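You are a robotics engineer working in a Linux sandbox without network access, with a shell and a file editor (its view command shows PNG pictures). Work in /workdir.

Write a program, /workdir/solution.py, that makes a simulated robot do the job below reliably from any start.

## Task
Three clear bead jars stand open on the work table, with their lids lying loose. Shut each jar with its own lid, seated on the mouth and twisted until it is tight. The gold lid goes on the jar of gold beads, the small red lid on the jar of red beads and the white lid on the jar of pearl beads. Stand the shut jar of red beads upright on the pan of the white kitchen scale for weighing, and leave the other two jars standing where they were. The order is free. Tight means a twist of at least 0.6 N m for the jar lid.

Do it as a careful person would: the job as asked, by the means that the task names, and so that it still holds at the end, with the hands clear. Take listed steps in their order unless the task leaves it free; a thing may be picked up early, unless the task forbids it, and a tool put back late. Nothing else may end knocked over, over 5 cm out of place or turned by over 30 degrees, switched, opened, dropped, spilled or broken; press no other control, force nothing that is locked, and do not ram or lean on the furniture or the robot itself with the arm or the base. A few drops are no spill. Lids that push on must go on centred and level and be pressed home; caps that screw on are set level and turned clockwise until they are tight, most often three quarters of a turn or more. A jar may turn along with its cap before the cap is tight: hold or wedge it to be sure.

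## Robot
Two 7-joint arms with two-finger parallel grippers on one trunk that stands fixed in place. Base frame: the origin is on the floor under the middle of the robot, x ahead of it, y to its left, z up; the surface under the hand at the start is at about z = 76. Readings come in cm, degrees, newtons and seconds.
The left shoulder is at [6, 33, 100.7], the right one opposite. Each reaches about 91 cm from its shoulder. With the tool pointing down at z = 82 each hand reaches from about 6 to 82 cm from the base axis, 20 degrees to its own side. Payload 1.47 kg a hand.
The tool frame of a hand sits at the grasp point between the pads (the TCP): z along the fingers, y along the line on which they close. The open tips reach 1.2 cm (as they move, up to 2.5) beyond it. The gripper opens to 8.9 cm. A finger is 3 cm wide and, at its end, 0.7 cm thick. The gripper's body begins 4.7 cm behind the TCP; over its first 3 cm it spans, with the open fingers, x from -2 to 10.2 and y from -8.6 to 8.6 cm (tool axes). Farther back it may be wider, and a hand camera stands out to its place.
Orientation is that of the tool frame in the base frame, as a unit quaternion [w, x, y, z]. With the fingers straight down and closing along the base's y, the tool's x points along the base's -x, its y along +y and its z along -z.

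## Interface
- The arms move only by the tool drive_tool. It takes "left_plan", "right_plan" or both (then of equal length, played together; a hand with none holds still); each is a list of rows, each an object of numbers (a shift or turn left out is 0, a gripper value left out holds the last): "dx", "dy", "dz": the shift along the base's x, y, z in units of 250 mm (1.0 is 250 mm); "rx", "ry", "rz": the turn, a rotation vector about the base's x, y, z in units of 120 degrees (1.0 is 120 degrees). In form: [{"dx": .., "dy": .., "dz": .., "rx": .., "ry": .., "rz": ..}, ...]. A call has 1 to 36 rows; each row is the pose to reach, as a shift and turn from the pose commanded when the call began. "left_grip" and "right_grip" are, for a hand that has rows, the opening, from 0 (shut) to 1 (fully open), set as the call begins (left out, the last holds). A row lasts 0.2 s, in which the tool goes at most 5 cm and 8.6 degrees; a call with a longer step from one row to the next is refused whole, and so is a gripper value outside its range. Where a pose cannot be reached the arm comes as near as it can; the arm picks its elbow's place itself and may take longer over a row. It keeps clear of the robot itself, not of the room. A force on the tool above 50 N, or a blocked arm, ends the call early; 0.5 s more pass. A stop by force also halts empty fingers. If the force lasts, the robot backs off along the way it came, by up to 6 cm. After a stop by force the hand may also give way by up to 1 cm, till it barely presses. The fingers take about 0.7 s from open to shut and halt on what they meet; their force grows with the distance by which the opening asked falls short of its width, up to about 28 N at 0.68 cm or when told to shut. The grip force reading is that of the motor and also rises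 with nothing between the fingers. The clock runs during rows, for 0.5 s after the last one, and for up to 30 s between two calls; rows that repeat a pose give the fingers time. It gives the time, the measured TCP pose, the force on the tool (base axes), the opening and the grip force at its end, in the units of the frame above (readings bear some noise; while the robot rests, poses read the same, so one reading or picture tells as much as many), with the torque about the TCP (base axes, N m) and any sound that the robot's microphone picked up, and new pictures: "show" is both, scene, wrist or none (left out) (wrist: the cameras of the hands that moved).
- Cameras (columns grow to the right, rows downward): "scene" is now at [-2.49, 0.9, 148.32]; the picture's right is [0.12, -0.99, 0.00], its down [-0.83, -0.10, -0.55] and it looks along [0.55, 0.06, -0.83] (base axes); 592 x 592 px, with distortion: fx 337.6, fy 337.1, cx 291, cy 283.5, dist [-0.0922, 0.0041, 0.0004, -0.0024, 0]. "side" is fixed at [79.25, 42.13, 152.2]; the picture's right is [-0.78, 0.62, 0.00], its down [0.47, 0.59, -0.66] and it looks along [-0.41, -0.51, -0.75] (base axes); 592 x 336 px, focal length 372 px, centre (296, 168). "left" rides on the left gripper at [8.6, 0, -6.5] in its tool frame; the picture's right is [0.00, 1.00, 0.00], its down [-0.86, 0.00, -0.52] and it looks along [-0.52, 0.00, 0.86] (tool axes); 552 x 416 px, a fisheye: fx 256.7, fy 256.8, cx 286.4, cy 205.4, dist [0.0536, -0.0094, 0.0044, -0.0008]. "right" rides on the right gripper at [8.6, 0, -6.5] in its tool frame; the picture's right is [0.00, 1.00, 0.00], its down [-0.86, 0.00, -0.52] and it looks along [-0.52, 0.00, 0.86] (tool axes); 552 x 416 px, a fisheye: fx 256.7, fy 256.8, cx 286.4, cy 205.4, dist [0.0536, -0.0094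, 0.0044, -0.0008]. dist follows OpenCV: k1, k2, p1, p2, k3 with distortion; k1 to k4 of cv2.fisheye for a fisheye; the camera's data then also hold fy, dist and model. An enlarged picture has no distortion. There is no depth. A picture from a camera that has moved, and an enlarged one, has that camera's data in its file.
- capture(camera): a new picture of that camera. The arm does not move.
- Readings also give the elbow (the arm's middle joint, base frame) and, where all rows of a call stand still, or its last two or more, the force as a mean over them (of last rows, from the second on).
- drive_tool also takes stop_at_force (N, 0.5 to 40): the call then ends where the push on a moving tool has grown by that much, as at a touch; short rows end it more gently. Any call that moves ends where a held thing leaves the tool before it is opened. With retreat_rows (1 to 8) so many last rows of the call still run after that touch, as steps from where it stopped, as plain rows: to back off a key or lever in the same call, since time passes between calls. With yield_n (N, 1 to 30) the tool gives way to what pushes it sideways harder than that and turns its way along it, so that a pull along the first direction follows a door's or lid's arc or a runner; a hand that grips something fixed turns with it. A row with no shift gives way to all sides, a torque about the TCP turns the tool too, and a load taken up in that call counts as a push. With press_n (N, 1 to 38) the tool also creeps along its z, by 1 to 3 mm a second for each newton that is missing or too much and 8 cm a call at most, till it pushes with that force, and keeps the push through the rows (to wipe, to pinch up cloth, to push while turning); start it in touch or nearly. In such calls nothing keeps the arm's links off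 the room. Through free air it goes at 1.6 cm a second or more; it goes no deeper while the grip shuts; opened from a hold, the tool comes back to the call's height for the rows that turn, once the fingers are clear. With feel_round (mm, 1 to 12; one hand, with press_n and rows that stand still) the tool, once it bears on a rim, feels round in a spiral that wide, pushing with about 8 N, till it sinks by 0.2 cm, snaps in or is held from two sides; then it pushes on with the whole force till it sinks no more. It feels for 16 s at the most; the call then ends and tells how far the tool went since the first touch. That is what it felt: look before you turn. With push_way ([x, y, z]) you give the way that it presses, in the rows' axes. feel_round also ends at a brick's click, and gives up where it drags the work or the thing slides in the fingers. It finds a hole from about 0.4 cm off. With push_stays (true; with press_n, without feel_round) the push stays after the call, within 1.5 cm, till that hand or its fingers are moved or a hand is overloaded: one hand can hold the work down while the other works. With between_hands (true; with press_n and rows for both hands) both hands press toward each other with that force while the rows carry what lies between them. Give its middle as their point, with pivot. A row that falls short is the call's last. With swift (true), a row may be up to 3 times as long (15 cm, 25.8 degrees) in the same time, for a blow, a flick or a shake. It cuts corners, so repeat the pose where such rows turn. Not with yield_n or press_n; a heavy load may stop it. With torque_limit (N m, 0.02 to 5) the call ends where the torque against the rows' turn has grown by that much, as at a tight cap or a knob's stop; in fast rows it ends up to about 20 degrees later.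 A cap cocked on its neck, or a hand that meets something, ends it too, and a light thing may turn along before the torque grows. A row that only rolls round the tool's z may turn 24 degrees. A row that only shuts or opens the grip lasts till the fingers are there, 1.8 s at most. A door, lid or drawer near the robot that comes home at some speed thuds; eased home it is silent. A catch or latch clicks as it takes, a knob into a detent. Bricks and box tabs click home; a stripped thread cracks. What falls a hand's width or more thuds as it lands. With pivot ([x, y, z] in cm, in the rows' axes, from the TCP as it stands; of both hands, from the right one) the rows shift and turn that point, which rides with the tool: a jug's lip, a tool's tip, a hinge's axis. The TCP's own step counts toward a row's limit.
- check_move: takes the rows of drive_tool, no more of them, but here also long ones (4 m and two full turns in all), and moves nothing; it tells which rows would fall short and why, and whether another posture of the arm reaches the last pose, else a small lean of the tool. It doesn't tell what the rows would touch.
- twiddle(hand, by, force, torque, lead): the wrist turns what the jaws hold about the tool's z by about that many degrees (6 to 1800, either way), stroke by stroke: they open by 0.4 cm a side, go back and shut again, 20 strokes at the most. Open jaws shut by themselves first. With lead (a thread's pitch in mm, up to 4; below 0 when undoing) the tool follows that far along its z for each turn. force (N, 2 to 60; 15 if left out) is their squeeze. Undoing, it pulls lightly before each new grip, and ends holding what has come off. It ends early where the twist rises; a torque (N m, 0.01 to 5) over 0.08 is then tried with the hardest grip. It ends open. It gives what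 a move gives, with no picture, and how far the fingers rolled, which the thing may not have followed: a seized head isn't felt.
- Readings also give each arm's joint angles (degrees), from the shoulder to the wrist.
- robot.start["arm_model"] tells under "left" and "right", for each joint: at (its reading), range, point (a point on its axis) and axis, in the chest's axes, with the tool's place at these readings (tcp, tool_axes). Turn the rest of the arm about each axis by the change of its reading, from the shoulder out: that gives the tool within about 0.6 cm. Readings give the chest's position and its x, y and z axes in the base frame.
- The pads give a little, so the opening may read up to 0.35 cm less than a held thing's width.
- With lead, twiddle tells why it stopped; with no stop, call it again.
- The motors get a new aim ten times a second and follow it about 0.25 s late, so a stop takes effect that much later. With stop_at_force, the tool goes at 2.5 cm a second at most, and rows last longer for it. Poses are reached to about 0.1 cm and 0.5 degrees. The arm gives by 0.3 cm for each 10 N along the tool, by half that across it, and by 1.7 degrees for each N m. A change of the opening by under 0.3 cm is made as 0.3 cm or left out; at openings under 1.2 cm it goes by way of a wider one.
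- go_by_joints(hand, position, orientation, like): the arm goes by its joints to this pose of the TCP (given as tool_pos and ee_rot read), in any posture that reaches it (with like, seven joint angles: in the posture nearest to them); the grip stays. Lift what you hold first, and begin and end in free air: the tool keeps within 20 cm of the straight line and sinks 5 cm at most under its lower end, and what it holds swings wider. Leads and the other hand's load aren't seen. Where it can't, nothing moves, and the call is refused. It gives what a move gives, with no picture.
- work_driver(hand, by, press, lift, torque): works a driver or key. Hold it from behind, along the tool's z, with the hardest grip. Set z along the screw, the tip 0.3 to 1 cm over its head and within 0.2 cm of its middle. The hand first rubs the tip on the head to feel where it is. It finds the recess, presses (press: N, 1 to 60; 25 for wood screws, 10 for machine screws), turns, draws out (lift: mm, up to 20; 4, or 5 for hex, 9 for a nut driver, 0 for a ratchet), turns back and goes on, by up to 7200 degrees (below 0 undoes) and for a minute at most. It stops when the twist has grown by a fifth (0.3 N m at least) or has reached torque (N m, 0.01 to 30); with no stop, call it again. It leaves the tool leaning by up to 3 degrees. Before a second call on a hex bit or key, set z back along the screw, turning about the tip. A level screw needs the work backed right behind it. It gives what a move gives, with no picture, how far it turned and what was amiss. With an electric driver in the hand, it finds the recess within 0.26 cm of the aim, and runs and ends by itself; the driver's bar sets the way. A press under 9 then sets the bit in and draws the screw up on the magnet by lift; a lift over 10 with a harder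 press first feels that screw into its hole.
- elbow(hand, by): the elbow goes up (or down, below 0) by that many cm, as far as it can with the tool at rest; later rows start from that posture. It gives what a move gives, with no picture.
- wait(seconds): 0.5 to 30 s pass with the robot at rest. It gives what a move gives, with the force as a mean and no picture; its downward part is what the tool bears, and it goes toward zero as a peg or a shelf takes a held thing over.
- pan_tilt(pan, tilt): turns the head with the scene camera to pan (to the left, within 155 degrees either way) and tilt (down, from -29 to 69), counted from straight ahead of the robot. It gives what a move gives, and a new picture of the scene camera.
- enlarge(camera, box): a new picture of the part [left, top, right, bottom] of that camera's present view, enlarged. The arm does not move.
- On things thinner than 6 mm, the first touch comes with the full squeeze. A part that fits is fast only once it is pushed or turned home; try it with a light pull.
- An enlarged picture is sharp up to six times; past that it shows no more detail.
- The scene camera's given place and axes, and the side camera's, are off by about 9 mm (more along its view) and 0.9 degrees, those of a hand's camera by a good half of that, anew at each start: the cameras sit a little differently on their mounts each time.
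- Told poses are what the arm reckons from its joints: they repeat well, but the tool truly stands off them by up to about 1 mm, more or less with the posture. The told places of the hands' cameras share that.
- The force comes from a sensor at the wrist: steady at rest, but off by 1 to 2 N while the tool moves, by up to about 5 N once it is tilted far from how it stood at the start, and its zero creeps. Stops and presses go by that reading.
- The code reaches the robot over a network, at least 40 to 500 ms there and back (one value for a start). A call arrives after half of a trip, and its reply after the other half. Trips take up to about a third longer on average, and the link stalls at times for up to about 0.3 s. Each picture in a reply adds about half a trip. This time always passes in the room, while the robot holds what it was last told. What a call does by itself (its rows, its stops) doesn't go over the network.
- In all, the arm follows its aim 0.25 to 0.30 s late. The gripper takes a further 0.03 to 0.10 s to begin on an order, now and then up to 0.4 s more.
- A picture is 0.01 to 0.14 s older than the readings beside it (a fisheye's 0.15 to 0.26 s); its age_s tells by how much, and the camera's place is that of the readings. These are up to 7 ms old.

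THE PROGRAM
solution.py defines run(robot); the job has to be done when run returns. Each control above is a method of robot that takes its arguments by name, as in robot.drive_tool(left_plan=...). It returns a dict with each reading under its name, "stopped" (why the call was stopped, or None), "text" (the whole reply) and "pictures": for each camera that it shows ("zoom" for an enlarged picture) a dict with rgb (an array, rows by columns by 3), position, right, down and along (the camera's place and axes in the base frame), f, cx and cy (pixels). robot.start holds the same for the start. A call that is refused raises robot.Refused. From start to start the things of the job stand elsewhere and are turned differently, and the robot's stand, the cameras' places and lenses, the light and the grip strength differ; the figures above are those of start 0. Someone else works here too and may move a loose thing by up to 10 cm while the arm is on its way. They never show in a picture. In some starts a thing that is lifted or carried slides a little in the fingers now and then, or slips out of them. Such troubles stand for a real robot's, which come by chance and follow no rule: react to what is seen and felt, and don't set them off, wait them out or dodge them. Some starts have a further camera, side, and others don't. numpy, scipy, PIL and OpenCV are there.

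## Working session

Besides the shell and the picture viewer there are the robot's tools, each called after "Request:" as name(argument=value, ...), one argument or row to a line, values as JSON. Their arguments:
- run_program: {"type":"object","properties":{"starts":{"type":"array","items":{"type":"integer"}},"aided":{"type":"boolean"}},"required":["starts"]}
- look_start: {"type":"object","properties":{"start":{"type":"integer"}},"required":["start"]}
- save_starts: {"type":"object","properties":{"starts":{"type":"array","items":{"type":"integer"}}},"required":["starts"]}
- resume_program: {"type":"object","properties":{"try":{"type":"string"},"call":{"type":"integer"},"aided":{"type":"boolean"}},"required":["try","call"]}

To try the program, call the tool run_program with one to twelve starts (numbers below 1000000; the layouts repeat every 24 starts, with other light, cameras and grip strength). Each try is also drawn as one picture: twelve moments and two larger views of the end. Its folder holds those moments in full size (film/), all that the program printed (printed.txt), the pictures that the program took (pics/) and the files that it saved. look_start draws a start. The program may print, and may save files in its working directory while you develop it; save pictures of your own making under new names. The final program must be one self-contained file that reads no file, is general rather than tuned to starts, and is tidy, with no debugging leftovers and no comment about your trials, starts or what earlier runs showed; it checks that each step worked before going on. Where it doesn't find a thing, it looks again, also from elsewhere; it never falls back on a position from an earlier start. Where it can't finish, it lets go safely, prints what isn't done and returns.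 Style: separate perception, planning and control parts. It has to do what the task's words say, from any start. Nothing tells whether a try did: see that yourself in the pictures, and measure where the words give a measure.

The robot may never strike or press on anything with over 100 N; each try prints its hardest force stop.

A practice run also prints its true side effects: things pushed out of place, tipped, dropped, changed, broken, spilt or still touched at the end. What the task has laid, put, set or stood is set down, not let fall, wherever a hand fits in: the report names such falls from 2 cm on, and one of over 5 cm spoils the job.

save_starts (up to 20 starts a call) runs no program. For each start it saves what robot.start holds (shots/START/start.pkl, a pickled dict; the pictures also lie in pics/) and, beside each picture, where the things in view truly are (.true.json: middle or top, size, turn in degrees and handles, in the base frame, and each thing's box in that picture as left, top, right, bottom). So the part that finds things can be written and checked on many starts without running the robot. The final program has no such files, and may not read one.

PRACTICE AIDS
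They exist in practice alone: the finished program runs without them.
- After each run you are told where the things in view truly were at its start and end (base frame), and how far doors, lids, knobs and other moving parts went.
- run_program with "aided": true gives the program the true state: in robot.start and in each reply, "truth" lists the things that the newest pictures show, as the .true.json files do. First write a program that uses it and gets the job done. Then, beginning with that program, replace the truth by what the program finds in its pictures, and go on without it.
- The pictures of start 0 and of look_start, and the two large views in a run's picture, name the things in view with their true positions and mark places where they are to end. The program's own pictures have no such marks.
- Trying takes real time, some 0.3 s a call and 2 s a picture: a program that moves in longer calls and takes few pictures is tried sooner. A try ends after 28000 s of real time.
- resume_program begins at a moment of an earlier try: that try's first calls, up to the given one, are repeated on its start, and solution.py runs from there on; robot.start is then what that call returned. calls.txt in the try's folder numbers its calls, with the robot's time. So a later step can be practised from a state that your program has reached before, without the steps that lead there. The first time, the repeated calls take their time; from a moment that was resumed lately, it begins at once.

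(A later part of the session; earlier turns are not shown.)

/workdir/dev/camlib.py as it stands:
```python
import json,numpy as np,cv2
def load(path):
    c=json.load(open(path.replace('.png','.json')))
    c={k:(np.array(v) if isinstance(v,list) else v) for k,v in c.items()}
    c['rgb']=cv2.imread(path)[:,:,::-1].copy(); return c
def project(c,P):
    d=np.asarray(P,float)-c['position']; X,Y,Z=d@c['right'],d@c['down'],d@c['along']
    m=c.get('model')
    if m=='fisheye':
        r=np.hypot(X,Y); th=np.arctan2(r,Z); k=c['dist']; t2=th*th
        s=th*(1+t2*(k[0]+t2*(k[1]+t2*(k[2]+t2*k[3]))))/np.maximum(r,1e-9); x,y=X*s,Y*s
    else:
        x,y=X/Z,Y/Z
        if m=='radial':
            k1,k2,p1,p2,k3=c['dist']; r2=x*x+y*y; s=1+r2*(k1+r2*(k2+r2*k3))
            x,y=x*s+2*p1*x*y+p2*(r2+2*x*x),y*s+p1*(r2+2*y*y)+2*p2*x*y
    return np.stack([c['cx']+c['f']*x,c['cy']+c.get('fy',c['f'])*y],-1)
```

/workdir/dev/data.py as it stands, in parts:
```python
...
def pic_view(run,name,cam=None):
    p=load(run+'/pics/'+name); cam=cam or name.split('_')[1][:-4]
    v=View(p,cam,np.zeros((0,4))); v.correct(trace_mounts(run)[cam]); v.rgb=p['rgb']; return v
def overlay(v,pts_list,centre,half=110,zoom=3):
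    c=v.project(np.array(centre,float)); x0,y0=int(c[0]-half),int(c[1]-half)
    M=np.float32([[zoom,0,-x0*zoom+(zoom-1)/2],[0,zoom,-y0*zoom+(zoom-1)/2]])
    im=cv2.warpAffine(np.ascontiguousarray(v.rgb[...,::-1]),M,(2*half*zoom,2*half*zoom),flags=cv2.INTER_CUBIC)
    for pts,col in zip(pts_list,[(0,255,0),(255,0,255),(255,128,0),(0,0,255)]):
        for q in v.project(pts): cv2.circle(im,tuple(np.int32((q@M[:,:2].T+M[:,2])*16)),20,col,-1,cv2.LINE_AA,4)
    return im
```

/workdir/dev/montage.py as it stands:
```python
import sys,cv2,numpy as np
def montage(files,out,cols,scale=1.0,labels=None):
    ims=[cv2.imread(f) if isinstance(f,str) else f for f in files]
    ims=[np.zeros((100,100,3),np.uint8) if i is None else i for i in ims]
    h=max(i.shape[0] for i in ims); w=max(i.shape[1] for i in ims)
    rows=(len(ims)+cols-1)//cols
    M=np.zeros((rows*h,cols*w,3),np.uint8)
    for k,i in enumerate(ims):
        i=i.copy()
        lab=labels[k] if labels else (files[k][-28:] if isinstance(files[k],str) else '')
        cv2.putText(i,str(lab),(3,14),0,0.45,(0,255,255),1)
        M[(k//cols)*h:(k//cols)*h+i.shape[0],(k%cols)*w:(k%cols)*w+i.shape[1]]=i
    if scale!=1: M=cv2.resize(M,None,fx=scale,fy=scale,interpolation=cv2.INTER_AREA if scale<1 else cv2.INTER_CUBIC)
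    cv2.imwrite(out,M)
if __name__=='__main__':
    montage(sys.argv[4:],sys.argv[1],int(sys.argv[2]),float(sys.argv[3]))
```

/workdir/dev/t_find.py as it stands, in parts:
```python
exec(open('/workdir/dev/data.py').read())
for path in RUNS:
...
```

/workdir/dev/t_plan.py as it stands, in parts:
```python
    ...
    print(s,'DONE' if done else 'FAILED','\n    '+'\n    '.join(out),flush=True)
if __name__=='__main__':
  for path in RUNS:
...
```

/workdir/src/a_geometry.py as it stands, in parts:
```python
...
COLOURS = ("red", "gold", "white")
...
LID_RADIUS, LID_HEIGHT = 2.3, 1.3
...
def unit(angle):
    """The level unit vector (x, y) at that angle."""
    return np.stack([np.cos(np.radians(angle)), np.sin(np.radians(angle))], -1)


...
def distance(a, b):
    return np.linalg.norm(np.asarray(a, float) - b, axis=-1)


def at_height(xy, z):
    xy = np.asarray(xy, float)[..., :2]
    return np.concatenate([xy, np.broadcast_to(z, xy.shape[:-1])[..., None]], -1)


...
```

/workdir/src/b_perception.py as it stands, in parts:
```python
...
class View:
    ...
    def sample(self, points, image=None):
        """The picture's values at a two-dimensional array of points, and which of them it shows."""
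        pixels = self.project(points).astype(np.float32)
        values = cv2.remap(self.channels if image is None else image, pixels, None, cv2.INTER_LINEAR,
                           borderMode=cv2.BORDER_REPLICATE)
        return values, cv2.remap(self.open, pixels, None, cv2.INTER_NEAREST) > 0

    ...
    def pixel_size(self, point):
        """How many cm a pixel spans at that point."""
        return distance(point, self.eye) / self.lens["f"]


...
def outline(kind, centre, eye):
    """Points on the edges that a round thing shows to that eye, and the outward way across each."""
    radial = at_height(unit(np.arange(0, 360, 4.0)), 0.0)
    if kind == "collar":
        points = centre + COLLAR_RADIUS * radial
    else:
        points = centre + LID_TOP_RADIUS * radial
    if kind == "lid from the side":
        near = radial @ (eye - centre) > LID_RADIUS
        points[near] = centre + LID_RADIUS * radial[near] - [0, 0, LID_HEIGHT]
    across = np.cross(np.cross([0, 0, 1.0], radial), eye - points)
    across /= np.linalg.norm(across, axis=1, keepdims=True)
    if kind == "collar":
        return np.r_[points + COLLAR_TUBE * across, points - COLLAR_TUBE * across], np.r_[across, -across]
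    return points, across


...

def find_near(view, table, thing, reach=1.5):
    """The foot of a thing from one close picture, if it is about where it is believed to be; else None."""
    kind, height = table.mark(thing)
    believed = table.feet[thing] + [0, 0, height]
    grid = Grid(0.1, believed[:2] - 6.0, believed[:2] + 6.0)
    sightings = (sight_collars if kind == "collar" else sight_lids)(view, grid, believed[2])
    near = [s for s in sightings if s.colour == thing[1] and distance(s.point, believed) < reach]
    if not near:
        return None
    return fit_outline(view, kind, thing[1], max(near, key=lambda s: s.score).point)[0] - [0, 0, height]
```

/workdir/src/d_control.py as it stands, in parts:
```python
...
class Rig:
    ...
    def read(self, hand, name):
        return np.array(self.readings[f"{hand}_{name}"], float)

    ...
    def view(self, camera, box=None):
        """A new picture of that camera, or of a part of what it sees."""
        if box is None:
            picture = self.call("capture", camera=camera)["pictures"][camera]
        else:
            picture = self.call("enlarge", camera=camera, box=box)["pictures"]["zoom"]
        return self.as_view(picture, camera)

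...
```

Request:
run_program(
  starts=[0,2,3,4,5,7],
  aided=true,
)

```text
start 0: the program ran to its end; ended at 3848 s after 1433 calls; force stops 0; side effects: none; picture: runs/015_start0/film.png
truly, at the start (base frame, cm): gold bead jar middle [53.5, 17.1, 80.4], turned -15.0 degrees; red bead jar middle [52.7, 1.2, 80.4], turned -135.0 degrees; pearl bead jar middle [49.1, -8.3, 80.4], turned 147.0 degrees; kitchen scale pan top [50.8, -27.0, 77.8], turned -90.0 degrees; kitchen scale middle [49.0, -27.0, 76.9], turned -90.0 degrees; kitchen scale tare button middle [42.3, -31.2, 77.9], slid to -0.0 (shut 0.0, open 0.2); jar lid middle [46.0, 14.0, 76.6], turned -90.0 degrees; jar lid middle [67.0, -21.0, 76.6], turned -90.0 degrees; jar lid middle [57.0, 26.0, 76.6], turned -90.0 degrees
truly, at the end (base frame, cm): gold bead jar middle [53.5, 17.2, 80.4], turned -15.0 degrees; red bead jar middle [50.7, -26.9, 82.2], turned -137.0 degrees; pearl bead jar middle [48.9, -8.0, 80.4], turned 147.0 degrees; kitchen scale pan top [50.8, -27.0, 77.8], turned -90.0 degrees; jar lid middle [50.7, -26.9, 86.3], turned -4.0 degrees; kitchen scale tare button middle [42.3, -31.2, 77.9], slid to -0.0 (shut 0.0, open 0.2); kitchen scale middle [49.0, -27.0, 76.9], turned -90.0 degrees; jar lid middle [53.4, 18.7, 85.4], turned 104.0 degrees; beading thread middle [66.1, -42.5, 76.0]; teal floss reel middle [69.0, 45.5, 78.6], turned -90.0 degrees; pencil middle [67.5, -53.0, 76.4], turned -84.0 degrees; threaded needle middle [66.5, -30.0, 76.0], turned -82.0 degrees
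truly, parts that move: kitchen scale tare button slides from 0 (shut) to 2 (open) mm: -0 at the start, -0 to -0 on the way, -0 at the end; upper front lock turns from 0 (shut) to 80 (open) degrees: -0 at the start, -0 to -0 on the way, -0 at the end; lower front lock turns from 0 (shut) to 80 (open) degrees: -0 at the start, -0 to -0 on the way, -0 at the end; front leg foot section slides from 0 (shut) to 150 (open) mm: -0 at the start, -0 to -0 on the way, -0 at the end; front tripod leg turns from -1 (shut) to 16 (open) degrees: -0 at the start, -0 to -0 on the way, -0 at the end; front leg section slides from 0 (shut) to 150 (open) mm: -0 at the start, -0 to -0 on the way, -0 at the end; front leg brace turns from -2 (shut) to 60 (open) degrees: 0 at the start, 0 to 0 on the way, 0 at the end; tilt lock knob turns from 0 (shut) to 120 (open) degrees: 0 at the start, 0 to 0 on the way, 0 at the end
l got.
Looking again, as the right hand didn't get through: stopped in row 24 (right hand): the force on the tool changed by as much as was asked; the commanded pose now lies on the row's line, as far along as the tool got.
Looking again, as the right hand didn't get through: stopped in row 24 (right hand): the force on the tool changed by as much as was asked; the commanded pose now lies on the row's line, as far along as the tool got.
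Looking again, as the left hand didn't get through: stopped in row 24 (left hand): the force on the tool changed by as much as was asked; the commanded pose now lies on the row's line, as far along as the tool got.
Looking again, as the right hand didn't get through: stopped in row 24 (right hand): the force on the tool changed by as much as was asked; the commanded pose now lies on the row's line, as far along as the tool got.
Looking again, as the left hand didn't get through: stopped in row 24 (left hand): the force on the tool changed by as much as was asked; the commanded pose now lies on the row's line, as far along as the tool got.
Looking again, as the right hand didn't get through: stopped in row 24 (right hand): the force on the tool changed by as much as was asked; the commanded pose now lies on the row's line, as far along as the tool got.
Looking again, as the right hand didn't get through: stopped in row 23 (right hand): the force on the tool changed by as much as was asked; the commanded pose now lies on the row's line, as far along as the tool got.
Looking again, as the left hand didn't get through: stopped in row 24 (left hand): the force on the tool changed by as much as was asked; the commanded pose now lies on the row's line, as far along as the tool got.
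Looking again, as the right hand didn't get through: stopped in row 24 (right hand): the force on the tool changed by as much as was asked; the commanded pose now lies on the row's line, as far along as the tool got.
Looking again, as the right hand didn't get through: stopped in row 24 (right hand): the force on the tool changed by as much as was asked; the commanded pose now lies on the row's line, as far along as the tool got.
Looking again, as the left hand didn't get through: stopped in row 24 (left hand): the force on the tool changed by as much as was asked; the commanded pose now lies on the row's line, as far along as the tool got.
Not done: the gold lid isn't screwed on; the white lid isn't screwed on; the jar of red beads isn't on the scale.

start 2: the program ran to its end; ended at 3201 s after 1344 calls; force stops 0; side effects: none; picture: runs/015_start2/film.png
truly, at the start (base frame, cm): gold bead jar middle [68.5, 18.8, 80.4], turned 99.0 degrees; red bead jar middle [46.7, 7.4, 80.4], turned 74.0 degrees; pearl bead jar middle [58.3, 9.0, 80.4], turned 127.0 degrees; kitchen scale pan top [55.8, -22.0, 77.8], turned -90.0 degrees; kitchen scale tare button middle [47.3, -26.2, 77.9], slid to -0.0 (shut 0.0, open 0.2); kitchen scale middle [54.0, -22.0, 76.9], turned -90.0 degrees; jar lid middle [51.0, 19.0, 76.6], turned -90.0 degrees; jar lid middle [62.0, 31.0, 76.6], turned -90.0 degrees; jar lid middle [72.0, -16.0, 76.6], turned -90.0 degrees
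truly, at the end (base frame, cm): gold bead jar middle [68.5, 18.7, 80.4], turned 95.0 degrees; red bead jar middle [55.7, -21.9, 82.2], turned 70.0 degrees; pearl bead jar middle [57.7, 8.7, 80.4], turned 124.0 degrees; kitchen scale pan top [55.8, -22.0, 77.8], turned -90.0 degrees; kitchen scale tare button middle [47.3, -26.2, 77.9], slid to -0.0 (shut 0.0, open 0.2); jar lid middle [55.7, -21.9, 86.3], turned -4.0 degrees; kitchen scale middle [54.0, -22.0, 76.9], turned -90.0 degrees
truly, parts that move: kitchen scale tare button slides from 0 (shut) to 2 (open) mm: -0 at the start, -0 to -0 on the way, -0 at the end; upper front lock turns from 0 (shut) to 80 (open) degrees: -0 at the start, -0 to -0 on the way, -0 at the end; lower front lock turns from 0 (shut) to 80 (open) degrees: -0 at the start, -0 to -0 on the way, -0 at the end; front leg section slides from 0 (shut) to 150 (open) mm: -0 at the start, -0 to -0 on the way, -0 at the end; front tripod leg turns from -1 (shut) to 16 (open) degrees: -0 at the start, -0 to -0 on the way, -0 at the end; front leg foot section slides from 0 (shut) to 150 (open) mm: -0 at the start, -0 to -0 on the way, -0 at the end; front leg brace turns from -2 (shut) to 60 (open) degrees: 0 at the start, 0 to 0 on the way, 0 at the end; tilt lock knob turns from 0 (shut) to 120 (open) degrees: 0 at the start, 0 to 0 on the way, 0 at the end
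as was asked; the commanded pose now lies on the row's line, as far along as the tool got.
Looking again, as the right hand didn't get through: stopped in row 23 (right hand): the force on the tool changed by as much as was asked; the commanded pose now lies on the row's line, as far along as the tool got.
Looking again, as the right hand didn't get through: stopped in row 24 (right hand): the force on the tool changed by as much as was asked; the commanded pose now lies on the row's line, as far along as the tool got.
Looking again, as the right hand didn't get through: stopped in row 24 (right hand): the force on the tool changed by as much as was asked; the commanded pose now lies on the row's line, as far along as the tool got.
Looking again, as the right hand didn't get through: stopped in row 24 (right hand): the force on the tool changed by as much as was asked; the commanded pose now lies on the row's line, as far along as the tool got.
Looking again, as the white lid isn't where it was.
Looking again, as the right hand didn't get through: stopped in row 24 (right hand): the force on the tool changed by as much as was asked; the commanded pose now lies on the row's line, as far along as the tool got.
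Looking again, as the white lid isn't where it was.
Looking again, as the right hand didn't get through: stopped in row 24 (right hand): the force on the tool changed by as much as was asked; the commanded pose now lies on the row's line, as far along as the tool got.
Looking again, as the white lid isn't where it was.
Looking again, as the right hand didn't get through: stopped in row 24 (right hand): the force on the tool changed by as much as was asked; the commanded pose now lies on the row's line, as far along as the tool got.
Looking again, as the right hand didn't get through: stopped in row 24 (right hand): the force on the tool changed by as much as was asked; the commanded pose now lies on the row's line, as far along as the tool got.
Looking again, as the right hand didn't get through: stopped in row 24 (right hand): the force on the tool changed by as much as was asked; the commanded pose now lies on the row's line, as far along as the tool got.
Looking again, as the right hand didn't get through: stopped in row 24 (right hand): the force on the tool changed by as much as was asked; the commanded pose now lies on the row's line, as far along as the tool got.
Not done: the white lid isn't screwed on; the jar of red beads isn't on the scale.

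start 3: the program ran to its end; ended at 3155 s after 1349 calls; force stops 0; side effects: none; picture: runs/015_start3/film.png
truly, at the start (base frame, cm): gold bead jar middle [72.7, 25.0, 80.4], turned -126.0 degrees; red bead jar middle [61.5, -4.7, 80.4], turned -121.0 degrees; pearl bead jar middle [58.7, 12.2, 80.4], turned -68.0 degrees; kitchen scale pan top [45.8, -22.0, 77.8], turned -90.0 degrees; kitchen scale middle [44.0, -22.0, 76.9], turned -90.0 degrees; kitchen scale tare button middle [37.3, -26.2, 77.9], slid to -0.0 (shut 0.0, open 0.2); jar lid middle [62.0, -16.0, 76.6], turned -90.0 degrees; needle stand middle [68.0, -32.0, 78.1], turned -90.0 degrees; jar lid middle [41.0, 19.0, 76.6], turned -90.0 degrees; teal floss reel middle [64.0, 50.5, 78.6], turned -90.0 degrees; teal tassel middle [75.1, -2.2, 76.6], turned 11.0 degrees
truly, at the end (base frame, cm): gold bead jar middle [69.1, 25.9, 80.4], turned -126.0 degrees; red bead jar middle [45.3, -21.7, 82.2], turned -139.0 degrees; pearl bead jar middle [59.5, 12.6, 80.4], turned -63.0 degrees; kitchen scale pan top [45.2, -21.8, 77.8], turned -105.0 degrees; jar lid middle [45.3, -21.7, 86.3], turned 35.0 degrees; kitchen scale tare button middle [35.9, -23.7, 77.9], slid to -0.0 (shut 0.0, open 0.2); teal floss reel middle [64.0, 50.5, 78.6], turned -90.0 degrees; pencil middle [62.5, -48.0, 76.4], turned -84.0 degrees; kitchen scale middle [43.4, -21.3, 76.9], turned -105.0 degrees; beading thread middle [61.1, -37.5, 76.0]; teal floss middle [66.1, 42.1, 76.1]; winder spindle middle [70.0, 59.0, 78.4], turned to 0.0 degrees (shut 0.0, open 360.0); needle stand middle [68.0, -32.0, 78.1], turned -90.0 degrees; threaded needle middle [61.5, -25.0, 76.0], turned -82.0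 degrees
truly, parts that move: kitchen scale tare button slides from 0 (shut) to 2 (open) mm: -0 at the start, -0 to -0 on the way, -0 at the end; winder spindle turns from 0 (shut) to 360 (open) degrees: 0 at the start, 0 to 0 on the way, 0 at the end; upper front lock turns from 0 (shut) to 80 (open) degrees: -0 at the start, -0 to -0 on the way, -0 at the end; front tripod leg turns from -1 (shut) to 16 (open) degrees: -0 at the start, -0 to -0 on the way, -0 at the end; lower front lock turns from 0 (shut) to 80 (open) degrees: -0 at the start, -0 to -0 on the way, -0 at the end; front leg section slides from 0 (shut) to 150 (open) mm: -0 at the start, -0 to -0 on the way, -0 at the end; front leg foot section slides from 0 (shut) to 150 (open) mm: -0 at the start, -0 to -0 on the way, -0 at the end; front leg brace turns from -2 (shut) to 60 (open) degrees: 0 at the start, 0 to 0 on the way, 0 at the end
 tool got.
Looking again, as the fingers haven't got the white lid.
Looking again, as the right hand didn't get through: stopped in row 24 (right hand): the force on the tool changed by as much as was asked; the commanded pose now lies on the row's line, as far along as the tool got.
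Looking again, as the right hand didn't get through: stopped in row 24 (right hand): the force on the tool changed by as much as was asked; the commanded pose now lies on the row's line, as far along as the tool got.
Looking again, as the left hand didn't get through: stopped in row 24 (left hand): the force on the tool changed by as much as was asked; the commanded pose now lies on the row's line, as far along as the tool got.
Looking again, as the right hand didn't get through: stopped in row 24 (right hand): the force on the tool changed by as much as was asked; the commanded pose now lies on the row's line, as far along as the tool got.
Looking again, as the left hand didn't get through: stopped in row 24 (left hand): the force on the tool changed by as much as was asked; the commanded pose now lies on the row's line, as far along as the tool got.
Looking again, as the white lid isn't where it was.
Looking again, as the right hand didn't get through: stopped in row 24 (right hand): the force on the tool changed by as much as was asked; the commanded pose now lies on the row's line, as far along as the tool got.
Looking again, as the right hand didn't get through: stopped in row 24 (right hand): the force on the tool changed by as much as was asked; the commanded pose now lies on the row's line, as far along as the tool got.
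Looking again, as the right hand didn't get through: stopped in row 24 (right hand): the force on the tool changed by as much as was asked; the commanded pose now lies on the row's line, as far along as the tool got.
Looking again, as the left hand didn't get through: stopped in row 24 (left hand): the force on the tool changed by as much as was asked; the commanded pose now lies on the row's line, as far along as the tool got.
Looking again, as the right hand didn't get through: stopped in row 24 (right hand): the force on the tool changed by as much as was asked; the commanded pose now lies on the row's line, as far along as the tool got.
Looking again, as the white lid isn't where it was.
Not done: the gold lid isn't screwed on; the white lid isn't screwed on; the jar for the gold lid isn't back in its place; the jar of red beads isn't on the scale.

start 4: the program ran to its end; ended at 640 s after 301 calls; force stops 0; side effects: none; picture: runs/015_start4/film.png
truly, at the start (base frame, cm): gold bead jar middle [43.6, 13.5, 80.4], turned -145.0 degrees; red bead jar middle [47.4, 0.3, 80.4], turned -166.0 degrees; pearl bead jar middle [65.7, 11.3, 80.4], turned -39.0 degrees; kitchen scale pan top [55.8, -22.0, 77.8], turned -90.0 degrees; jar lid middle [51.0, 19.0, 76.6], turned -90.0 degrees; kitchen scale tare button middle [47.3, -26.2, 77.9], slid to -0.0 (shut 0.0, open 0.2); jar lid middle [62.0, 31.0, 76.6], turned -90.0 degrees; kitchen scale middle [54.0, -22.0, 76.9], turned -90.0 degrees
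truly, at the end (base frame, cm): gold bead jar middle [43.6, 13.4, 80.4], turned -145.0 degrees; red bead jar middle [55.7, -21.9, 82.2], turned -166.0 degrees; pearl bead jar middle [65.7, 11.1, 80.4], turned -46.0 degrees; kitchen scale pan top [55.8, -22.0, 77.8], turned -90.0 degrees; kitchen scale tare button middle [47.3, -26.2, 77.9], slid to -0.0 (shut 0.0, open 0.2); jar lid middle [55.7, -21.9, 86.3], turned -1.0 degrees; kitchen scale middle [54.0, -22.0, 76.9], turned -90.0 degrees
truly, parts that move: kitchen scale tare button slides from 0 (shut) to 2 (open) mm: -0 at the start, -0 to -0 on the way, -0 at the end; upper front lock turns from 0 (shut) to 80 (open) degrees: -0 at the start, -0 to -0 on the way, -0 at the end; lower front lock turns from 0 (shut) to 80 (open) degrees: -0 at the start, -0 to -0 on the way, -0 at the end; front leg section slides from 0 (shut) to 150 (open) mm: -0 at the start, -0 to -0 on the way, -0 at the end; front tripod leg turns from -1 (shut) to 16 (open) degrees: -0 at the start, -0 to -0 on the way, -0 at the end; front leg foot section slides from 0 (shut) to 150 (open) mm: -0 at the start, -0 to -0 on the way, -0 at the end; front leg brace turns from -2 (shut) to 60 (open) degrees: 0 at the start, 0 to 0 on the way, 0 at the end; tilt lock knob turns from 0 (shut) to 120 (open) degrees: 0 at the start, 0 to 0 on the way, 0 at the end
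The white lid is on: turned 278 degrees, to 0.83 N m.
Looking again, as the lid isn't between the fingers.
The red lid is on: turned 273 degrees, to 1.17 N m.
Not done: the gold lid isn't screwed on; the jar of red beads isn't on the scale.

start 5: the program ran to its end; ended at 1394 s after 554 calls; force stops 0; side effects: none; picture: runs/015_start5/film.png
truly, at the start (base frame, cm): gold bead jar middle [64.7, 15.6, 80.4], turned -130.0 degrees; red bead jar middle [55.6, -4.3, 80.4], turned 93.0 degrees; pearl bead jar middle [65.0, 0.6, 80.4], turned -15.0 degrees; kitchen scale pan top [60.8, -22.0, 77.8], turned -90.0 degrees; kitchen scale tare button middle [52.3, -26.2, 77.9], slid to -0.0 (shut 0.0, open 0.2); kitchen scale middle [59.0, -22.0, 76.9], turned -90.0 degrees; jar lid middle [56.0, 19.0, 76.6], turned -90.0 degrees
truly, at the end (base frame, cm): gold bead jar middle [64.7, 15.5, 80.4], turned -130.0 degrees; red bead jar middle [55.6, -4.3, 80.4], turned 93.0 degrees; pearl bead jar middle [64.9, 0.6, 80.4], turned -15.0 degrees; kitchen scale pan top [60.8, -22.0, 77.8], turned -90.0 degrees; kitchen scale tare button middle [52.3, -26.2, 77.9], slid to -0.0 (shut 0.0, open 0.2); kitchen scale middle [59.0, -22.0, 76.9], turned -90.0 degrees
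truly, parts that move: kitchen scale tare button slides from 0 (shut) to 2 (open) mm: -0 at the start, -0 to -0 on the way, -0 at the end; upper front lock turns from 0 (shut) to 80 (open) degrees: -0 at the start, -0 to -0 on the way, -0 at the end; lower front lock turns from 0 (shut) to 80 (open) degrees: -0 at the start, -0 to -0 on the way, -0 at the end; front leg section slides from 0 (shut) to 150 (open) mm: -0 at the start, -0 to -0 on the way, -0 at the end; front leg foot section slides from 0 (shut) to 150 (open) mm: -0 at the start, -0 to -0 on the way, -0 at the end; front tripod leg turns from -1 (shut) to 16 (open) degrees: -0 at the start, -0 to -0 on the way, -0 at the end; front leg brace turns from -2 (shut) to 60 (open) degrees: 0 at the start, 0 to 0 on the way, 0 at the end
Looking again, as the lid isn't between the fingers.
Looking again, as the lid doesn't go over the jar's neck.
Looking again, as the lid isn't between the fingers.
Looking again, as the lid doesn't go over the jar's neck.
Looking again, as the thread doesn't take.
Not done: the red lid isn't screwed on; the gold lid isn't screwed on; the white lid isn't screwed on; the jar of red beads isn't on the scale.

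start 7: the program ran to its end; ended at 2508 s after 998 calls; force stops 0; side effects: none; picture: runs/015_start7/film.png
truly, at the start (base frame, cm): gold bead jar middle [74.3, 25.0, 80.4], turned -81.0 degrees; red bead jar middle [46.3, -2.9, 80.4], turned -62.0 degrees; pearl bead jar middle [66.8, -0.4, 80.4], turned 8.0 degrees; kitchen scale pan top [55.8, -27.0, 77.8], turned -90.0 degrees; kitchen scale tare button middle [47.3, -31.2, 77.9], slid to -0.0 (shut 0.0, open 0.2); kitchen scale middle [54.0, -27.0, 76.9], turned -90.0 degrees; jar lid middle [51.0, 14.0, 76.6], turned -90.0 degrees
truly, at the end (base frame, cm): gold bead jar middle [69.0, 17.0, 80.4], turned -81.0 degrees; red bead jar middle [46.3, -3.0, 80.4], turned -62.0 degrees; pearl bead jar middle [56.9, -1.0, 80.4], turned 10.0 degrees; kitchen scale pan top [55.8, -27.0, 77.8], turned -90.0 degrees; kitchen scale tare button middle [47.3, -31.2, 77.9], slid to -0.0 (shut 0.0, open 0.2); kitchen scale middle [54.0, -27.0, 76.9], turned -90.0 degrees; beading thread middle [71.1, -42.5, 76.0]
truly, parts that move: kitchen scale tare button slides from 0 (shut) to 2 (open) mm: -0 at the start, -0 to -0 on the way, -0 at the end; upper front lock turns from 0 (shut) to 80 (open) degrees: -0 at the start, -0 to -0 on the way, -0 at the end; lower front lock turns from 0 (shut) to 80 (open) degrees: -0 at the start, -0 to -0 on the way, -0 at the end; front leg section slides from 0 (shut) to 150 (open) mm: -0 at the start, -0 to -0 on the way, 0 at the end; front tripod leg turns from -1 (shut) to 16 (open) degrees: -0 at the start, -0 to -0 on the way, -0 at the end; front leg foot section slides from 0 (shut) to 150 (open) mm: -0 at the start, -0 to -0 on the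 way, -0 at the end; front leg brace turns from -2 (shut) to 60 (open) degrees: 0 at the start, 0 to 0 on the way, 0 at the end; winder spindle turns from 0 (shut) to 360 (open) degrees: 0 at the start, 0 to 0 on the way, 0 at the end
Looking again, as the lid isn't between the fingers.
Looking again, as the lid isn't between the fingers.
Looking again, as the fingers haven't got the white lid.
Looking again, as the fingers haven't got the white lid.
Looking again, as the lid isn't between the fingers.
Looking again, as the white lid isn't where it was.
Looking again, as the left hand didn't get through: stopped in row 7 (left hand): the force on the tool changed by as much as was asked; the commanded pose now lies on the row's line, as far along as the tool got.
Looking again, as the white lid isn't where it was.
Looking again, as the white lid isn't where it was.
Looking again, as the white lid isn't where it was.
Looking again, as the white lid isn't where it was.
Looking again, as the white lid isn't where it was.
Looking again, as the white lid isn't where it was.
Not done: the red lid isn't screwed on; the gold lid isn't screwed on; the white lid isn't screwed on; the jar for the gold lid isn't back in its place; the jar for the white lid isn't back in its place; the jar of red beads isn't on the scale.
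```

```bash
cd /workdir && cat > dev/seats.py <<'EOF'
import sys,re,glob
for run in sys.argv[1:]:
    L=open(run+'/trace.txt').read().split('\n'); print('==',run); n=0
    for i,l in enumerate(L):
        if 'next_step' in l:
            n+=1
            if n>4: break
            print(l[13:150])
        if '# fit_outline collar' in l and 'capture' in L[i-1]: print('   collar',l[22:95])
        if '# measure_lid' in l:
            cap=[x for x in L[i-2:i] if 'capture' in x][0]
            lids=[t for t in re.findall(r"\('jar', ([^)]*)\)",cap) if float(t.split(',')[2])>80]
            prev=[x for x in L[i-4:i] if ' drive ' in x or 'go_by' in x][-1]
            print('   call',cap.split()[0],'lid',l[15:45],'tcp',re.search(r'\} (\[[^]]*\])',prev).group(1)[:24],'true',lids)
            for x in L[i+2:i+4]:
                if 'stop_at_force\': 3' in x or 'feel_round' in x: print('        ','feel' if 'feel_round' in x else 'down',re.search(r'\} (\[[^]]*\])',x).group(1)[:24],x.split(']')[-1][19:60])
        if '# seat' in l: print('   SEAT',l[8:70])
EOF
python3 dev/seats.py runs/015_start0 runs/015_start4 runs/015_start5 | cut -c1-190
```

```text
== runs/015_start0
 CAP white left hold [ 48.23  -7.79  80.8  -20.    13.  ] stroke [ 10. -50.] grip [ 46.1   14.08  78.58 -20.    90.  ] cost 2.8 lift 11.0
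   collar  [49.23 -8.05 83.16] 0.46 from [49.03 -8.08 83.45] [0.2s]
   call 46 lid  [ 1.34 -0.26 10.11] 0.31 [0.1 tcp [ 48.97  -7.97  87.96 -2 true ['49.0, -8.0, 86.1, -90.0, 0']
         down [ 47.65  -7.7   87.35 -2 left hand): the force on the tool changed
   SEAT  white [47.65 -7.7 ] z 87.35 heading -20 [0.1s]
 CAP gold left hold [52.62 16.83 80.8  20.   13.  ] stroke [ 50. -10.] grip [57.09 25.91 78.58 20.   90.  ] cost 1.7 lift 11.0 [1.3s]
 CAP red right hold [  53.36    2.08   80.8  -130.     13.  ] stroke [ -95. -130.] grip [  66.93  -20.76   78.58 -110.     90.  ] cost 3.
   collar  [52.4  1.3 83.3] 0.55 from [52.62  1.24 83.45] [0.1s]
   call 129 lid  [ 0.05 -0.19 10.71] 0.51 [0.1 tcp [  52.61    1.27   88.   true ['52.6, 1.1, 86.0, -92.0, 0']
         down [  52.56    1.46   86.76 right hand): the force on the tool change
   SEAT  red [52.56  1.46] z 86.76 heading -130 [0.1s]
   call 174 lid  [0.16 0.17 9.27] 0.70 [0.1s] tcp [ 37.99 -46.99 105.96  9 true ['52.6, 1.3, 84.5, -4.0, 0']
 CAP gold left hold [52.55 17.17 80.8   0.   13.  ] stroke [ 30. -30.] grip [57.08 25.91 78.58 20.   90.  ] cost 6.0 lift 11.0 [0.9s]
   collar  [53.57 17.46 83.13] 0.51 from [53.41 17.32 83.45] [0.2s]
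   call 196 lid  [ 1.41  0.13 10.02] 0.34 [0.1 tcp [53.35 17.3  87.97  0.23 true ['53.3, 17.3, 86.0, -110.0, 0', '52.6, 1.3, 84.5, -4.0, 0']
         down [51.92 17.2  87.38  0.23 left hand): the force on the tool changed
   SEAT  gold [51.92 17.2 ] z 87.38 heading 0 [0.1s]
== runs/015_start4
 CAP white left hold [65.74 10.24 80.8  90.   13.  ] stroke [120.  60.] grip [51.04 19.   78.58 80.   90.  ] cost 1.8 lift 11.0 [1.6s]
   collar  [65.66 11.12 83.54] 0.44 from [65.65 11.07 83.45] [0.2s]
   call 46 lid  [-0.07 -0.27 10.6 ] 0.38 [0.1 tcp [65.67 11.1  87.97 90.   true ['65.6, 11.0, 86.0, -80.0, 0']
         down [65.73 11.38 86.75 90.   left hand): the force on the tool changed
   SEAT  white [65.73 11.38] z 86.75 heading 90 [0.1s]
   call 79 lid  [0.03 0.99 8.31] 0.36 [0.1s] tcp [ 37.98  47.   106.   -9 true ['65.7, 11.1, 84.5, 3.0, 0']
 CAP gold left hold [42.56 13.57 80.8   0.   13.  ] stroke [ 30. -30.] grip [62.08 30.92 78.58 10.   90.  ] cost 5.4 lift 11.0 [1.0s]
   collar  [43.47 13.28 83.34] 0.48 from [43.31 13.37 83.45] [0.2s]
   call 101 lid  [ 1.18 -0.2   9.98] 0.38 [0.1 tcp [43.29 13.36 87.99  0.   true ['43.2, 13.4, 86.0, -100.0, 0', '65.7, 11.1, 84.5, 3.0, 0']
         down [42.11 13.52 87.39  0.   left hand): the force on the tool changed
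   SEAT  gold [42.11 13.52] z 87.39 heading -0 [0.1s]
 CARRY ('lid', 'red') right grip [ 71.77 -15.92  78.81 -50.    80.  ] goal [ 69. -19.  76.] cost 0.8 lift 3.2 [9.2s]
 CAP red right hold [46.81 -0.55 80.8  60.   13.  ] stroke [90. 30.] grip [ 68.95 -19.13  78.58  60.    90.  ] cost 2.0 lift 11.0 [0.5s]
   collar  [47.54  0.44 83.28] 0.5 from [47.43  0.26 83.45] [0.1s]
   call 199 lid  [ 0.1  -0.03 10.78] 0.58 [0.1 tcp [47.42  0.29 87.97 59.75 true ['47.5, 0.3, 86.1, -90.0, 0', '65.7, 11.1, 84.5, 3.0, 0']
         down [47.35  0.26 86.68 59.75 right hand): the force on the tool change
   SEAT  red [47.35  0.26] z 86.68 heading 60 [0.1s]
   call 232 lid  [-0.01 -0.1   9.25] 0.64 [0.2 tcp [ 37.99 -47.04 105.98 10 true ['47.4, 0.3, 84.5, -1.0, 0', '65.7, 11.1, 84.5, 3.0, 0']
== runs/015_start5
 CAP gold left hold [63.79 15.44 80.8  10.   13.  ] stroke [ 40. -20.] grip [67.08 31.05 78.58 10.   90.  ] cost 2.2 lift 11.0 [1.3s]
   collar  [64.88 15.39 83.09] 0.56 from [64.66 15.51 83.45] [0.2s]
   call 46 lid  [1.57 0.28 9.95] 0.38 [0.1s] tcp [64.61 15.44 87.97  9.98 true ['64.5, 15.4, 86.1, -90.0, 0']
         down [63.1  15.15 87.37  9.98 left hand): the force on the tool changed
   SEAT  gold [63.1  15.15] z 87.37 heading 10 [0.1s]
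 CAP white left hold [ 65.41  -0.45  80.8  110.    13.  ] stroke [140.  80.] grip [ 56.06  19.02  78.58 110.    90.  ] cost 8.7 lift 11.0
   collar  [64.94  0.6  83.14] 0.56 from [64.99  0.46 83.45] [0.2s]
   call 100 lid  [ 0.77 -0.69 10.6 ] 0.31 [0.1 tcp [ 64.96   0.47  88.05 10 true ['64.9, 0.4, 86.1, -96.0, 0']
         down [ 64.22   1.13  87.38 10 left hand): the force on the tool changed
         feel [ 64.3    1.4   87.4  10 
   call 105 lid  [ 0.25 -0.01 10.49] 0.36 [0.1 tcp [ 64.1    1.35  87.62 11 true ['64.1, 1.3, 85.7, -95.0, 0']
         down [ 63.88   1.53  87.4  11 left hand): the force on the tool changed
         feel [ 63.89   1.9   87.38 10 
   call 110 lid  [ 0.09  0.12 10.32] 0.37 [0.1 tcp [ 63.84   1.54  87.4  11 true ['63.8, 1.5, 85.5, -95.0, 0']
         down [ 63.82   1.53  87.39 11 left hand): the force on the tool changed
         feel [ 63.74   1.9   87.38 11 
   call 115 lid  [ 0.17  0.06 10.41] 0.39 [0.2 tcp [ 63.71   1.67  87.41 11 true ['63.7, 1.6, 85.4, -95.0, 0']
         down [ 63.51   1.76  87.38 11 left hand): the force on the tool changed
         feel [ 63.55   2.15  87.36 11 
   call 120 lid  [ 0.2  -0.   10.53] 0.36 [0.1 tcp [ 63.51   1.78  87.4  11 true ['63.4, 1.7, 85.5, -96.0, 0']
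         down [ 63.3    1.85  87.4  10 left hand): the force on the tool changed
         feel [ 63.17   2.25  87.39 11 
 CARRY ('lid', 'red') right grip [ 76.66 -16.58  78.97  60.    70.  ] goal [ 66. -10.  76.] cost 2.2 lift 3.2 [7.6s]
 CAP red right hold [54.68 -4.77 80.8  20.   13.  ] stroke [ 50. -10.] grip [66.05 -9.89 78.58 40.   90.  ] cost 1.8 lift 11.0 [0.9s]
   collar  [55.59 -4.39 83.36] 0.44 from [55.46 -4.38 83.45] [0.2s]
   call 214 lid  [1.36 0.31 9.84] 0.42 [0.1s] tcp [55.49 -4.41 87.93 20.04 true ['55.5, -4.4, 86.0, -110.0, 0']
         down [54.19 -4.72 87.39 20.04 right hand): the force on the tool change
   SEAT  red [54.19 -4.72] z 87.39 heading 20 [0.1s]
```

```bash
cd /workdir && cat > dev/hover_data.py <<'EOF'
# collects (collar picture, hover picture, ...) from traces
exec(open('/workdir/dev/data.py').read())
def vec(t): return np.array([float(x) for x in t.replace(',',' ').split()])
def cases(runs):
    out=[]
    for run in runs:
        L=open(run+'/trace.txt').read().split('\n')
        pics=sorted((f for f in os.listdir(run+'/pics') if f.endswith(('left.png','right.png')) and not f.startswith('000_')),key=lambda f:int(f.split('_')[0]))
        caps=[i for i,l in enumerate(L) if re.match(r'\d+ capture (left|right)',l)]
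        name=dict(zip(caps,pics)); cur=None
        for i,l in enumerate(L):
            if 'next_step CAP' in l: colour=l.split()[3]; heading=vec(re.search(r'hold \[([^]]*)\]',l).group(1))[3]; cur=None
            if i in name and i+1<len(L) and '# fit_outline collar' in L[i+1] and 'find_near' not in L[i+2]:
                tr=[vec(t) for t in re.findall(r"\('(?:red|gold|pearl)', ([^)]*)\)",l)]
                guess=vec(re.search(r'from \[([^]]*)\]',L[i+1]).group(1))
                cur=dict(run=run,colour=colour,heading=heading,collar_pic=name[i],guess=guess,jar=min(tr,key=lambda t:distance(t[:2],guess[:2]))[:3] if tr else None,looks=[],seat=None); out.append(cur)
            if cur and i in name and i+1<len(L) and '# fit_outline lid' in L[i+1] and 'find_near' not in L[i+2]:
                prev=[x for x in L[i-3:i] if ' drive ' in x or 'go_by' in x][-1]
                tcp=vec(re.search(r'\} \[([^]]*)\]',prev).group(1))
                tr=[vec(t) for t in re.findall(r"\('jar', ([^)]*)\)",l)]; tr=[t for t in tr if t[2]>80 and distance(t[:2],cur['guess'][:2])<3]
                cur['looks'].append(dict(pic=name[i],tcp=tcp,true=tr[0] if tr else None,final='go_by' in prev))
            if cur and '# seat' in l: cur['seat']=np.r_[vec(re.search(r'\[([^]]*)\]',l).group(1)),float(l.split(' z ')[1].split()[0])]
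    return out
EOF
cat > /tmp/o.py <<'EOF'
exec(open('/workdir/dev/hover_data.py').read())
C=cases(sorted(glob.glob('/workdir/runs/01[45]_*'))); ims=[];lab=[]
for c in C:
    if not c['looks']: continue
    k=c['looks'][0]; v=pic_view(c['run'],k['pic'])
    ims.append(overlay(v,[],c['guess']+[0,0,1.9],half=110,zoom=1)); lab.append(c['run'][-6:]+' '+c['colour']+' %.0f'%c['heading'])
print(len(ims)); montage(ims[:24],'/tmp/m.png',6,1.0,labels=lab[:24])
EOF
python3 /tmp/o.py
```

```text
24
```

View /tmp/m.png

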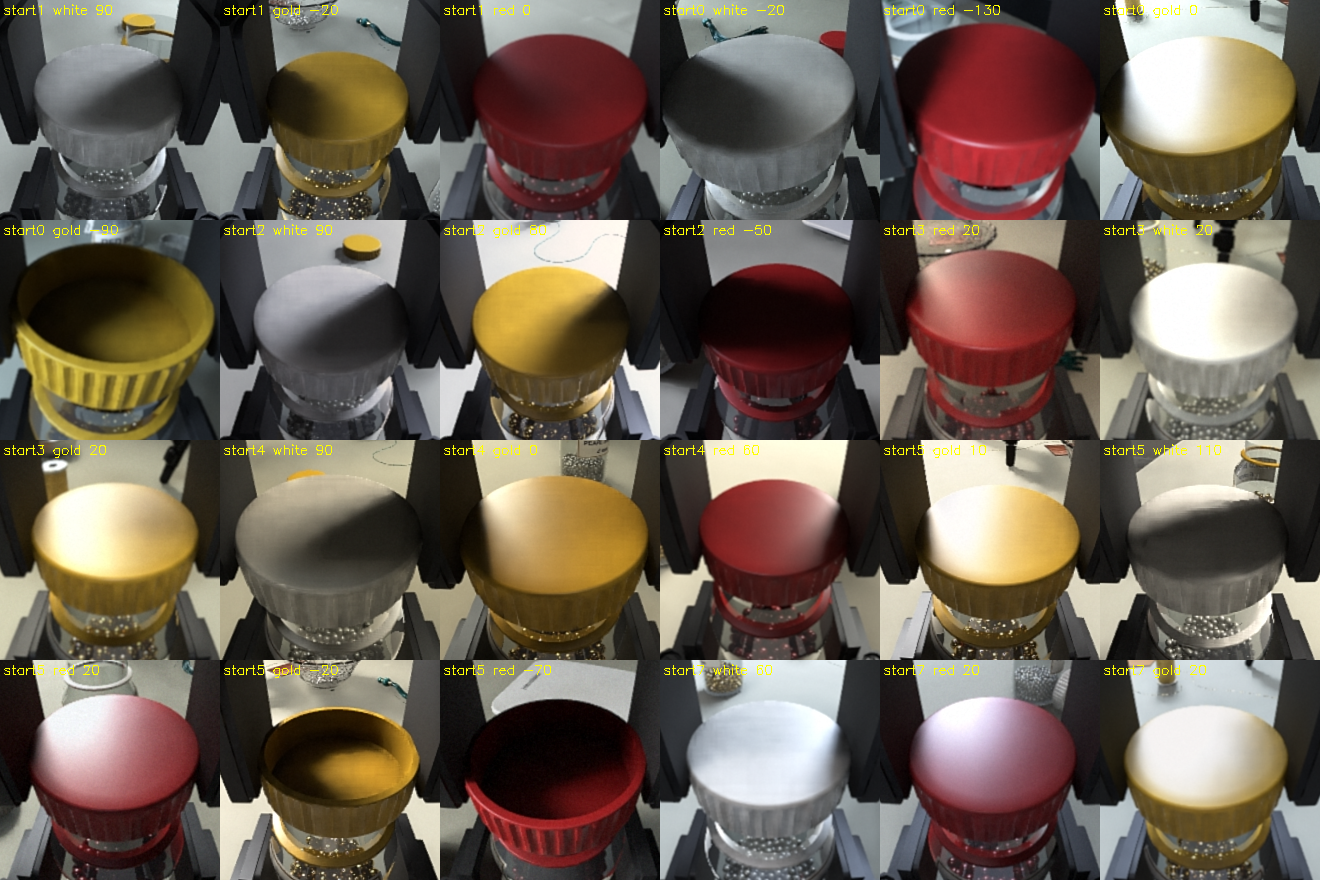

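```bash
cd /workdir && grep -c "left the tool" runs/015*/trace.txt; grep -h "left the tool" runs/015*/trace.txt | cut -c1-120 | head
cat > dev/t_hover.py <<'EOF'
exec(open('/workdir/dev/hover_data.py').read())
P=dict(rt=2.25,rc=2.25,zc=0.0,rb=2.3,h=1.3,cr=2.17,ct=0.14)
def outline(kind, centre, eye):
    radial = at_height(unit(np.arange(0, 360, 2.0)), 0.0)
    near = radial @ (eye - centre) > LID_RADIUS
    if kind == "collar": points = centre + P['cr'] * radial
    else:
        points = centre + np.where(near[:,None],P['rc']*radial-[0,0,P['zc']],P['rt'] * radial)
        near=np.roll(near,-np.argmin(near)); radial2=np.roll(radial,-np.argmin(radial @ (eye - centre) > LID_RADIUS),0)
        points=np.r_[points,centre + P['rb'] * radial2[near] - [0, 0, P['h']]]; radial=np.r_[radial,radial2[near]]
    across = np.cross(np.cross([0, 0, 1.0], radial), eye - points)
    across /= np.linalg.norm(across, axis=1, keepdims=True)
    if kind == "collar":
        return np.r_[points + P['ct'] * across, points - P['ct'] * across], np.r_[across, -across]
    return points, across
def fit_outline(view, kind, colour, centre, reach=0.4, depth=0.0):
    centre = np.array(centre, float)
    pixel = view.pixel_size(centre)
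    for blur, steps in ((max(reach / 10, pixel), 12), (max(0.03, 0.7 * pixel), 8), (max(0.015, 0.7 * pixel), 6)):
        points, across = outline(kind, centre, view.eye)
        offsets = np.arange(-90, 91) * (1.5 * reach + 0.5 * depth + 4 * blur) / 90
        spacing = offsets[1] - offsets[0]
        values, shown = view.sample(points[:, None] + offsets[:, None] * across[:, None])
        values = ndimage.uniform_filter1d(values, 5, axis=0)[::2]; across=across[::2]
        falls = -ndimage.gaussian_filter1d(values, blur / spacing, axis=1, order=1) * 2.5 * blur / spacing
        edges = falls[..., COLOURS.index(colour)] if kind == "collar" else np.linalg.norm(falls, axis=2)
        edges = np.maximum(edges, 0)
        edges = edges/(edges+15) if SOFT else edges/(edges.max(1, keepdims=True) + 8.0)
        ways = np.array([[reach, 0, 0], [0, reach, 0], depth * (centre - view.eye) / distance(centre, view.eye)])
        shares = np.linspace(-1, 1, 2 * steps + 1)
        shifts = np.array(list(itertools.product(shares, shares, shares if depth else [0.0]))) @ ways
        columns = shifts @ across.T / spacing + 90
        rows = np.broadcast_to(np.arange(len(across)), columns.shape)
        scores = ndimage.map_coordinates(edges, [rows, columns], order=1).mean(1)
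        centre += shifts[np.argmax(scores)]
        reach, depth = reach / 3, depth / 3
    return centre, float(scores.max())
C=[c for c in cases(sorted(glob.glob('/workdir/runs/01[45]_*'))) if c['looks'] and c['looks'][0]['true'] is not None and c['looks'][0]['true'][4]<20]
def bench(show=True):
    E=[];ims=[]
    for c in C:
        k=c['looks'][0]; u=unit(c['heading']); A=np.array([[*u,0],[-u[1],u[0],0],[0,0,1]])
        v=c.setdefault('v',None) or pic_view(c['run'],c['collar_pic']); c['v']=v
        col,f=fit_outline(v,'collar',c['colour'],c['guess'],0.6,0.8)
        w=c.setdefault('w',None) or pic_view(c['run'],k['pic']); c['w']=w
        exp=k['tcp'][:3]-[0,0,1.28]+col-c['guess']
        top,g=fit_outline(w,'lid from the side',c['colour'],exp,0.9,0.9)
        true=k['true'][:3]+[0,0,0.66]-np.r_[c['jar'][:2],83.45]
        e=A@(top-col-true); E.append(np.r_[e,A@(col-np.r_[c['jar'][:2],83.45])])
        if show: print(c['run'][-6:],c['colour'][0],'err',e,'fit %.2f %.2f'%(f,g),'collar',E[-1][3:],'prior err',A@(exp-col-true))
        ims.append(overlay(w,[outline('lid',top,w.eye)[0][::3]],c['guess']+[0,0,1.9],half=110,zoom=1))
    E=np.array(E); print(SOFT,P,'median',np.median(E,0),'sd',E.std(0)); return ims
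if __name__=='__main__':
    SOFT=True; bench(False)
    SOFT=False; ims=bench(); montage(ims,'/tmp/m.png',6,1.0,labels=['']*len(ims))
EOF
python3 dev/t_hover.py
```

```text
runs/015_start0/trace.txt:0
runs/015_start2/trace.txt:1
runs/015_start3/trace.txt:1
runs/015_start4/trace.txt:0
runs/015_start5/trace.txt:0
runs/015_start7/trace.txt:0
218 t481.6 drive r 4 {} [46.4   7.2  85.35 -9.98 90.11] F [-0.2, 0.2, 1.3] T [-0.16, 0.05, -0.01] w 4.46 27.0 q [ 44  26
630 t1433.3 drive l 1 {'left_grip': 0.0} [  51.39  -17.1    80.49 -139.84   70.4 ] F [-2.6, -0.8, 2.5] T [0.11, -0.13, -
True {'rt': 2.25, 'rc': 2.25, 'zc': 0.0, 'rb': 2.3, 'h': 1.3, 'cr': 2.17, 'ct': 0.14} median [-0.05 -0.02  0.05  0.04 -0.02 -0.16] sd [0.04 0.04 0.05 0.11 0.1  0.09]
start1 w err [-0.04 -0.04 -0.02] fit 0.66 0.53 collar [-0.04  0.03 -0.13] prior err [ 0.22 -0.05 -0.43]
start1 g err [0.02 0.04 0.03] fit 0.65 0.66 collar [ 0.01 -0.07 -0.26] prior err [ 0.24  0.08 -0.07]
start1 r err [-0.04 -0.02 -0.03] fit 0.62 0.63 collar [ 0.14 -0.01 -0.07] prior err [ 0.   -0.02 -0.03]
start0 w err [-0.08 -0.    0.01] fit 0.58 0.58 collar [ 0.06  0.18 -0.26] prior err [ 0.07 -0.07 -0.08]
start0 r err [-0.05  0.    0.07] fit 0.67 0.66 collar [ 0.15 -0.14 -0.17] prior err [-0.17 -0.16  0.06]
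start0 g err [-0.06 -0.03  0.12] fit 0.62 0.66 collar [ 0.04  0.27 -0.3 ] prior err [ 0.14 -0.12  0.03]
start2 w err [-0.05 -0.05 -0.02] fit 0.64 0.53 collar [-0.13 -0.   -0.04] prior err [ 0.2  -0.01 -0.01]
start2 g err [-0.05 -0.03  0.05] fit 0.64 0.65 collar [-0.08 -0.02 -0.13] prior err [ 0.28 -0.01  0.06]
start2 r err [-0.06 -0.03  0.05] fit 0.69 0.55 collar [ 0.   -0.11 -0.14] prior err [ 0.13 -0.    0.04]
start3 r err [ 0.05 -0.07  0.02] fit 0.68 0.65 collar [ 0.17  0.04 -0.09] prior err [ 0.03 -0.11 -0.27]
start3 w err [0.01 0.01 0.04] fit 0.67 0.74 collar [-0.   -0.05  0.  ] prior err [0.31 0.11 0.05]
start3 g err [-0.03 -0.07  0.08] fit 0.66 0.74 collar [ 0.04 -0.01 -0.11] prior err [0.26 0.03 0.02]
start4 w err [ 0.05 -0.02 -0.04] fit 0.58 0.53 collar [-0.17  0.02  0.06] prior err [ 0.33 -0.12  0.03]
start4 g err [-0.03 -0.05  0.12] fit 0.60 0.60 collar [-0.15 -0.11 -0.08] prior err [ 0.38 -0.01  0.05]
start4 r err [-0.03 -0.01  0.  ] fit 0.60 0.66 collar [ 0.17 -0.07 -0.14] prior err [-0.03  0.11 -0.07]
start5 g err [-0.12  0.01  0.14] fit 0.60 0.68 collar [ 0.15 -0.14 -0.36] prior err [ 0.15  0.   -0.07]
start5 w err [0.03 0.03 0.03] fit 0.60 0.62 collar [-0.02 -0.03 -0.3 ] prior err [ 0.21 -0.04  0.01]
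start5 r err [0.02 0.03 0.01] fit 0.61 0.68 collar [-0.06 -0.09 -0.06] prior err [ 0.15  0.02 -0.01]
start7 w err [-0.13  0.01 -0.02] fit 0.64 0.61 collar [ 0.14 -0.   -0.25] prior err [ 0.03  0.03 -0.07]
start7 r err [-0.02 -0.09  0.02] fit 0.64 0.69 collar [ 0.22 -0.03 -0.19] prior err [ 0.03 -0.13 -0.02]
start7 g err [-0.01 -0.12  0.05] fit 0.66 0.73 collar [ 0.07  0.16 -0.32] prior err [ 0.11 -0.14  0.02]
False {'rt': 2.25, 'rc': 2.25, 'zc': 0.0, 'rb': 2.3, 'h': 1.3, 'cr': 2.17, 'ct': 0.14} median [-0.03 -0.02  0.03  0.04 -0.02 -0.14] sd [0.05 0.04 0.05 0.11 0.1  0.11]
```

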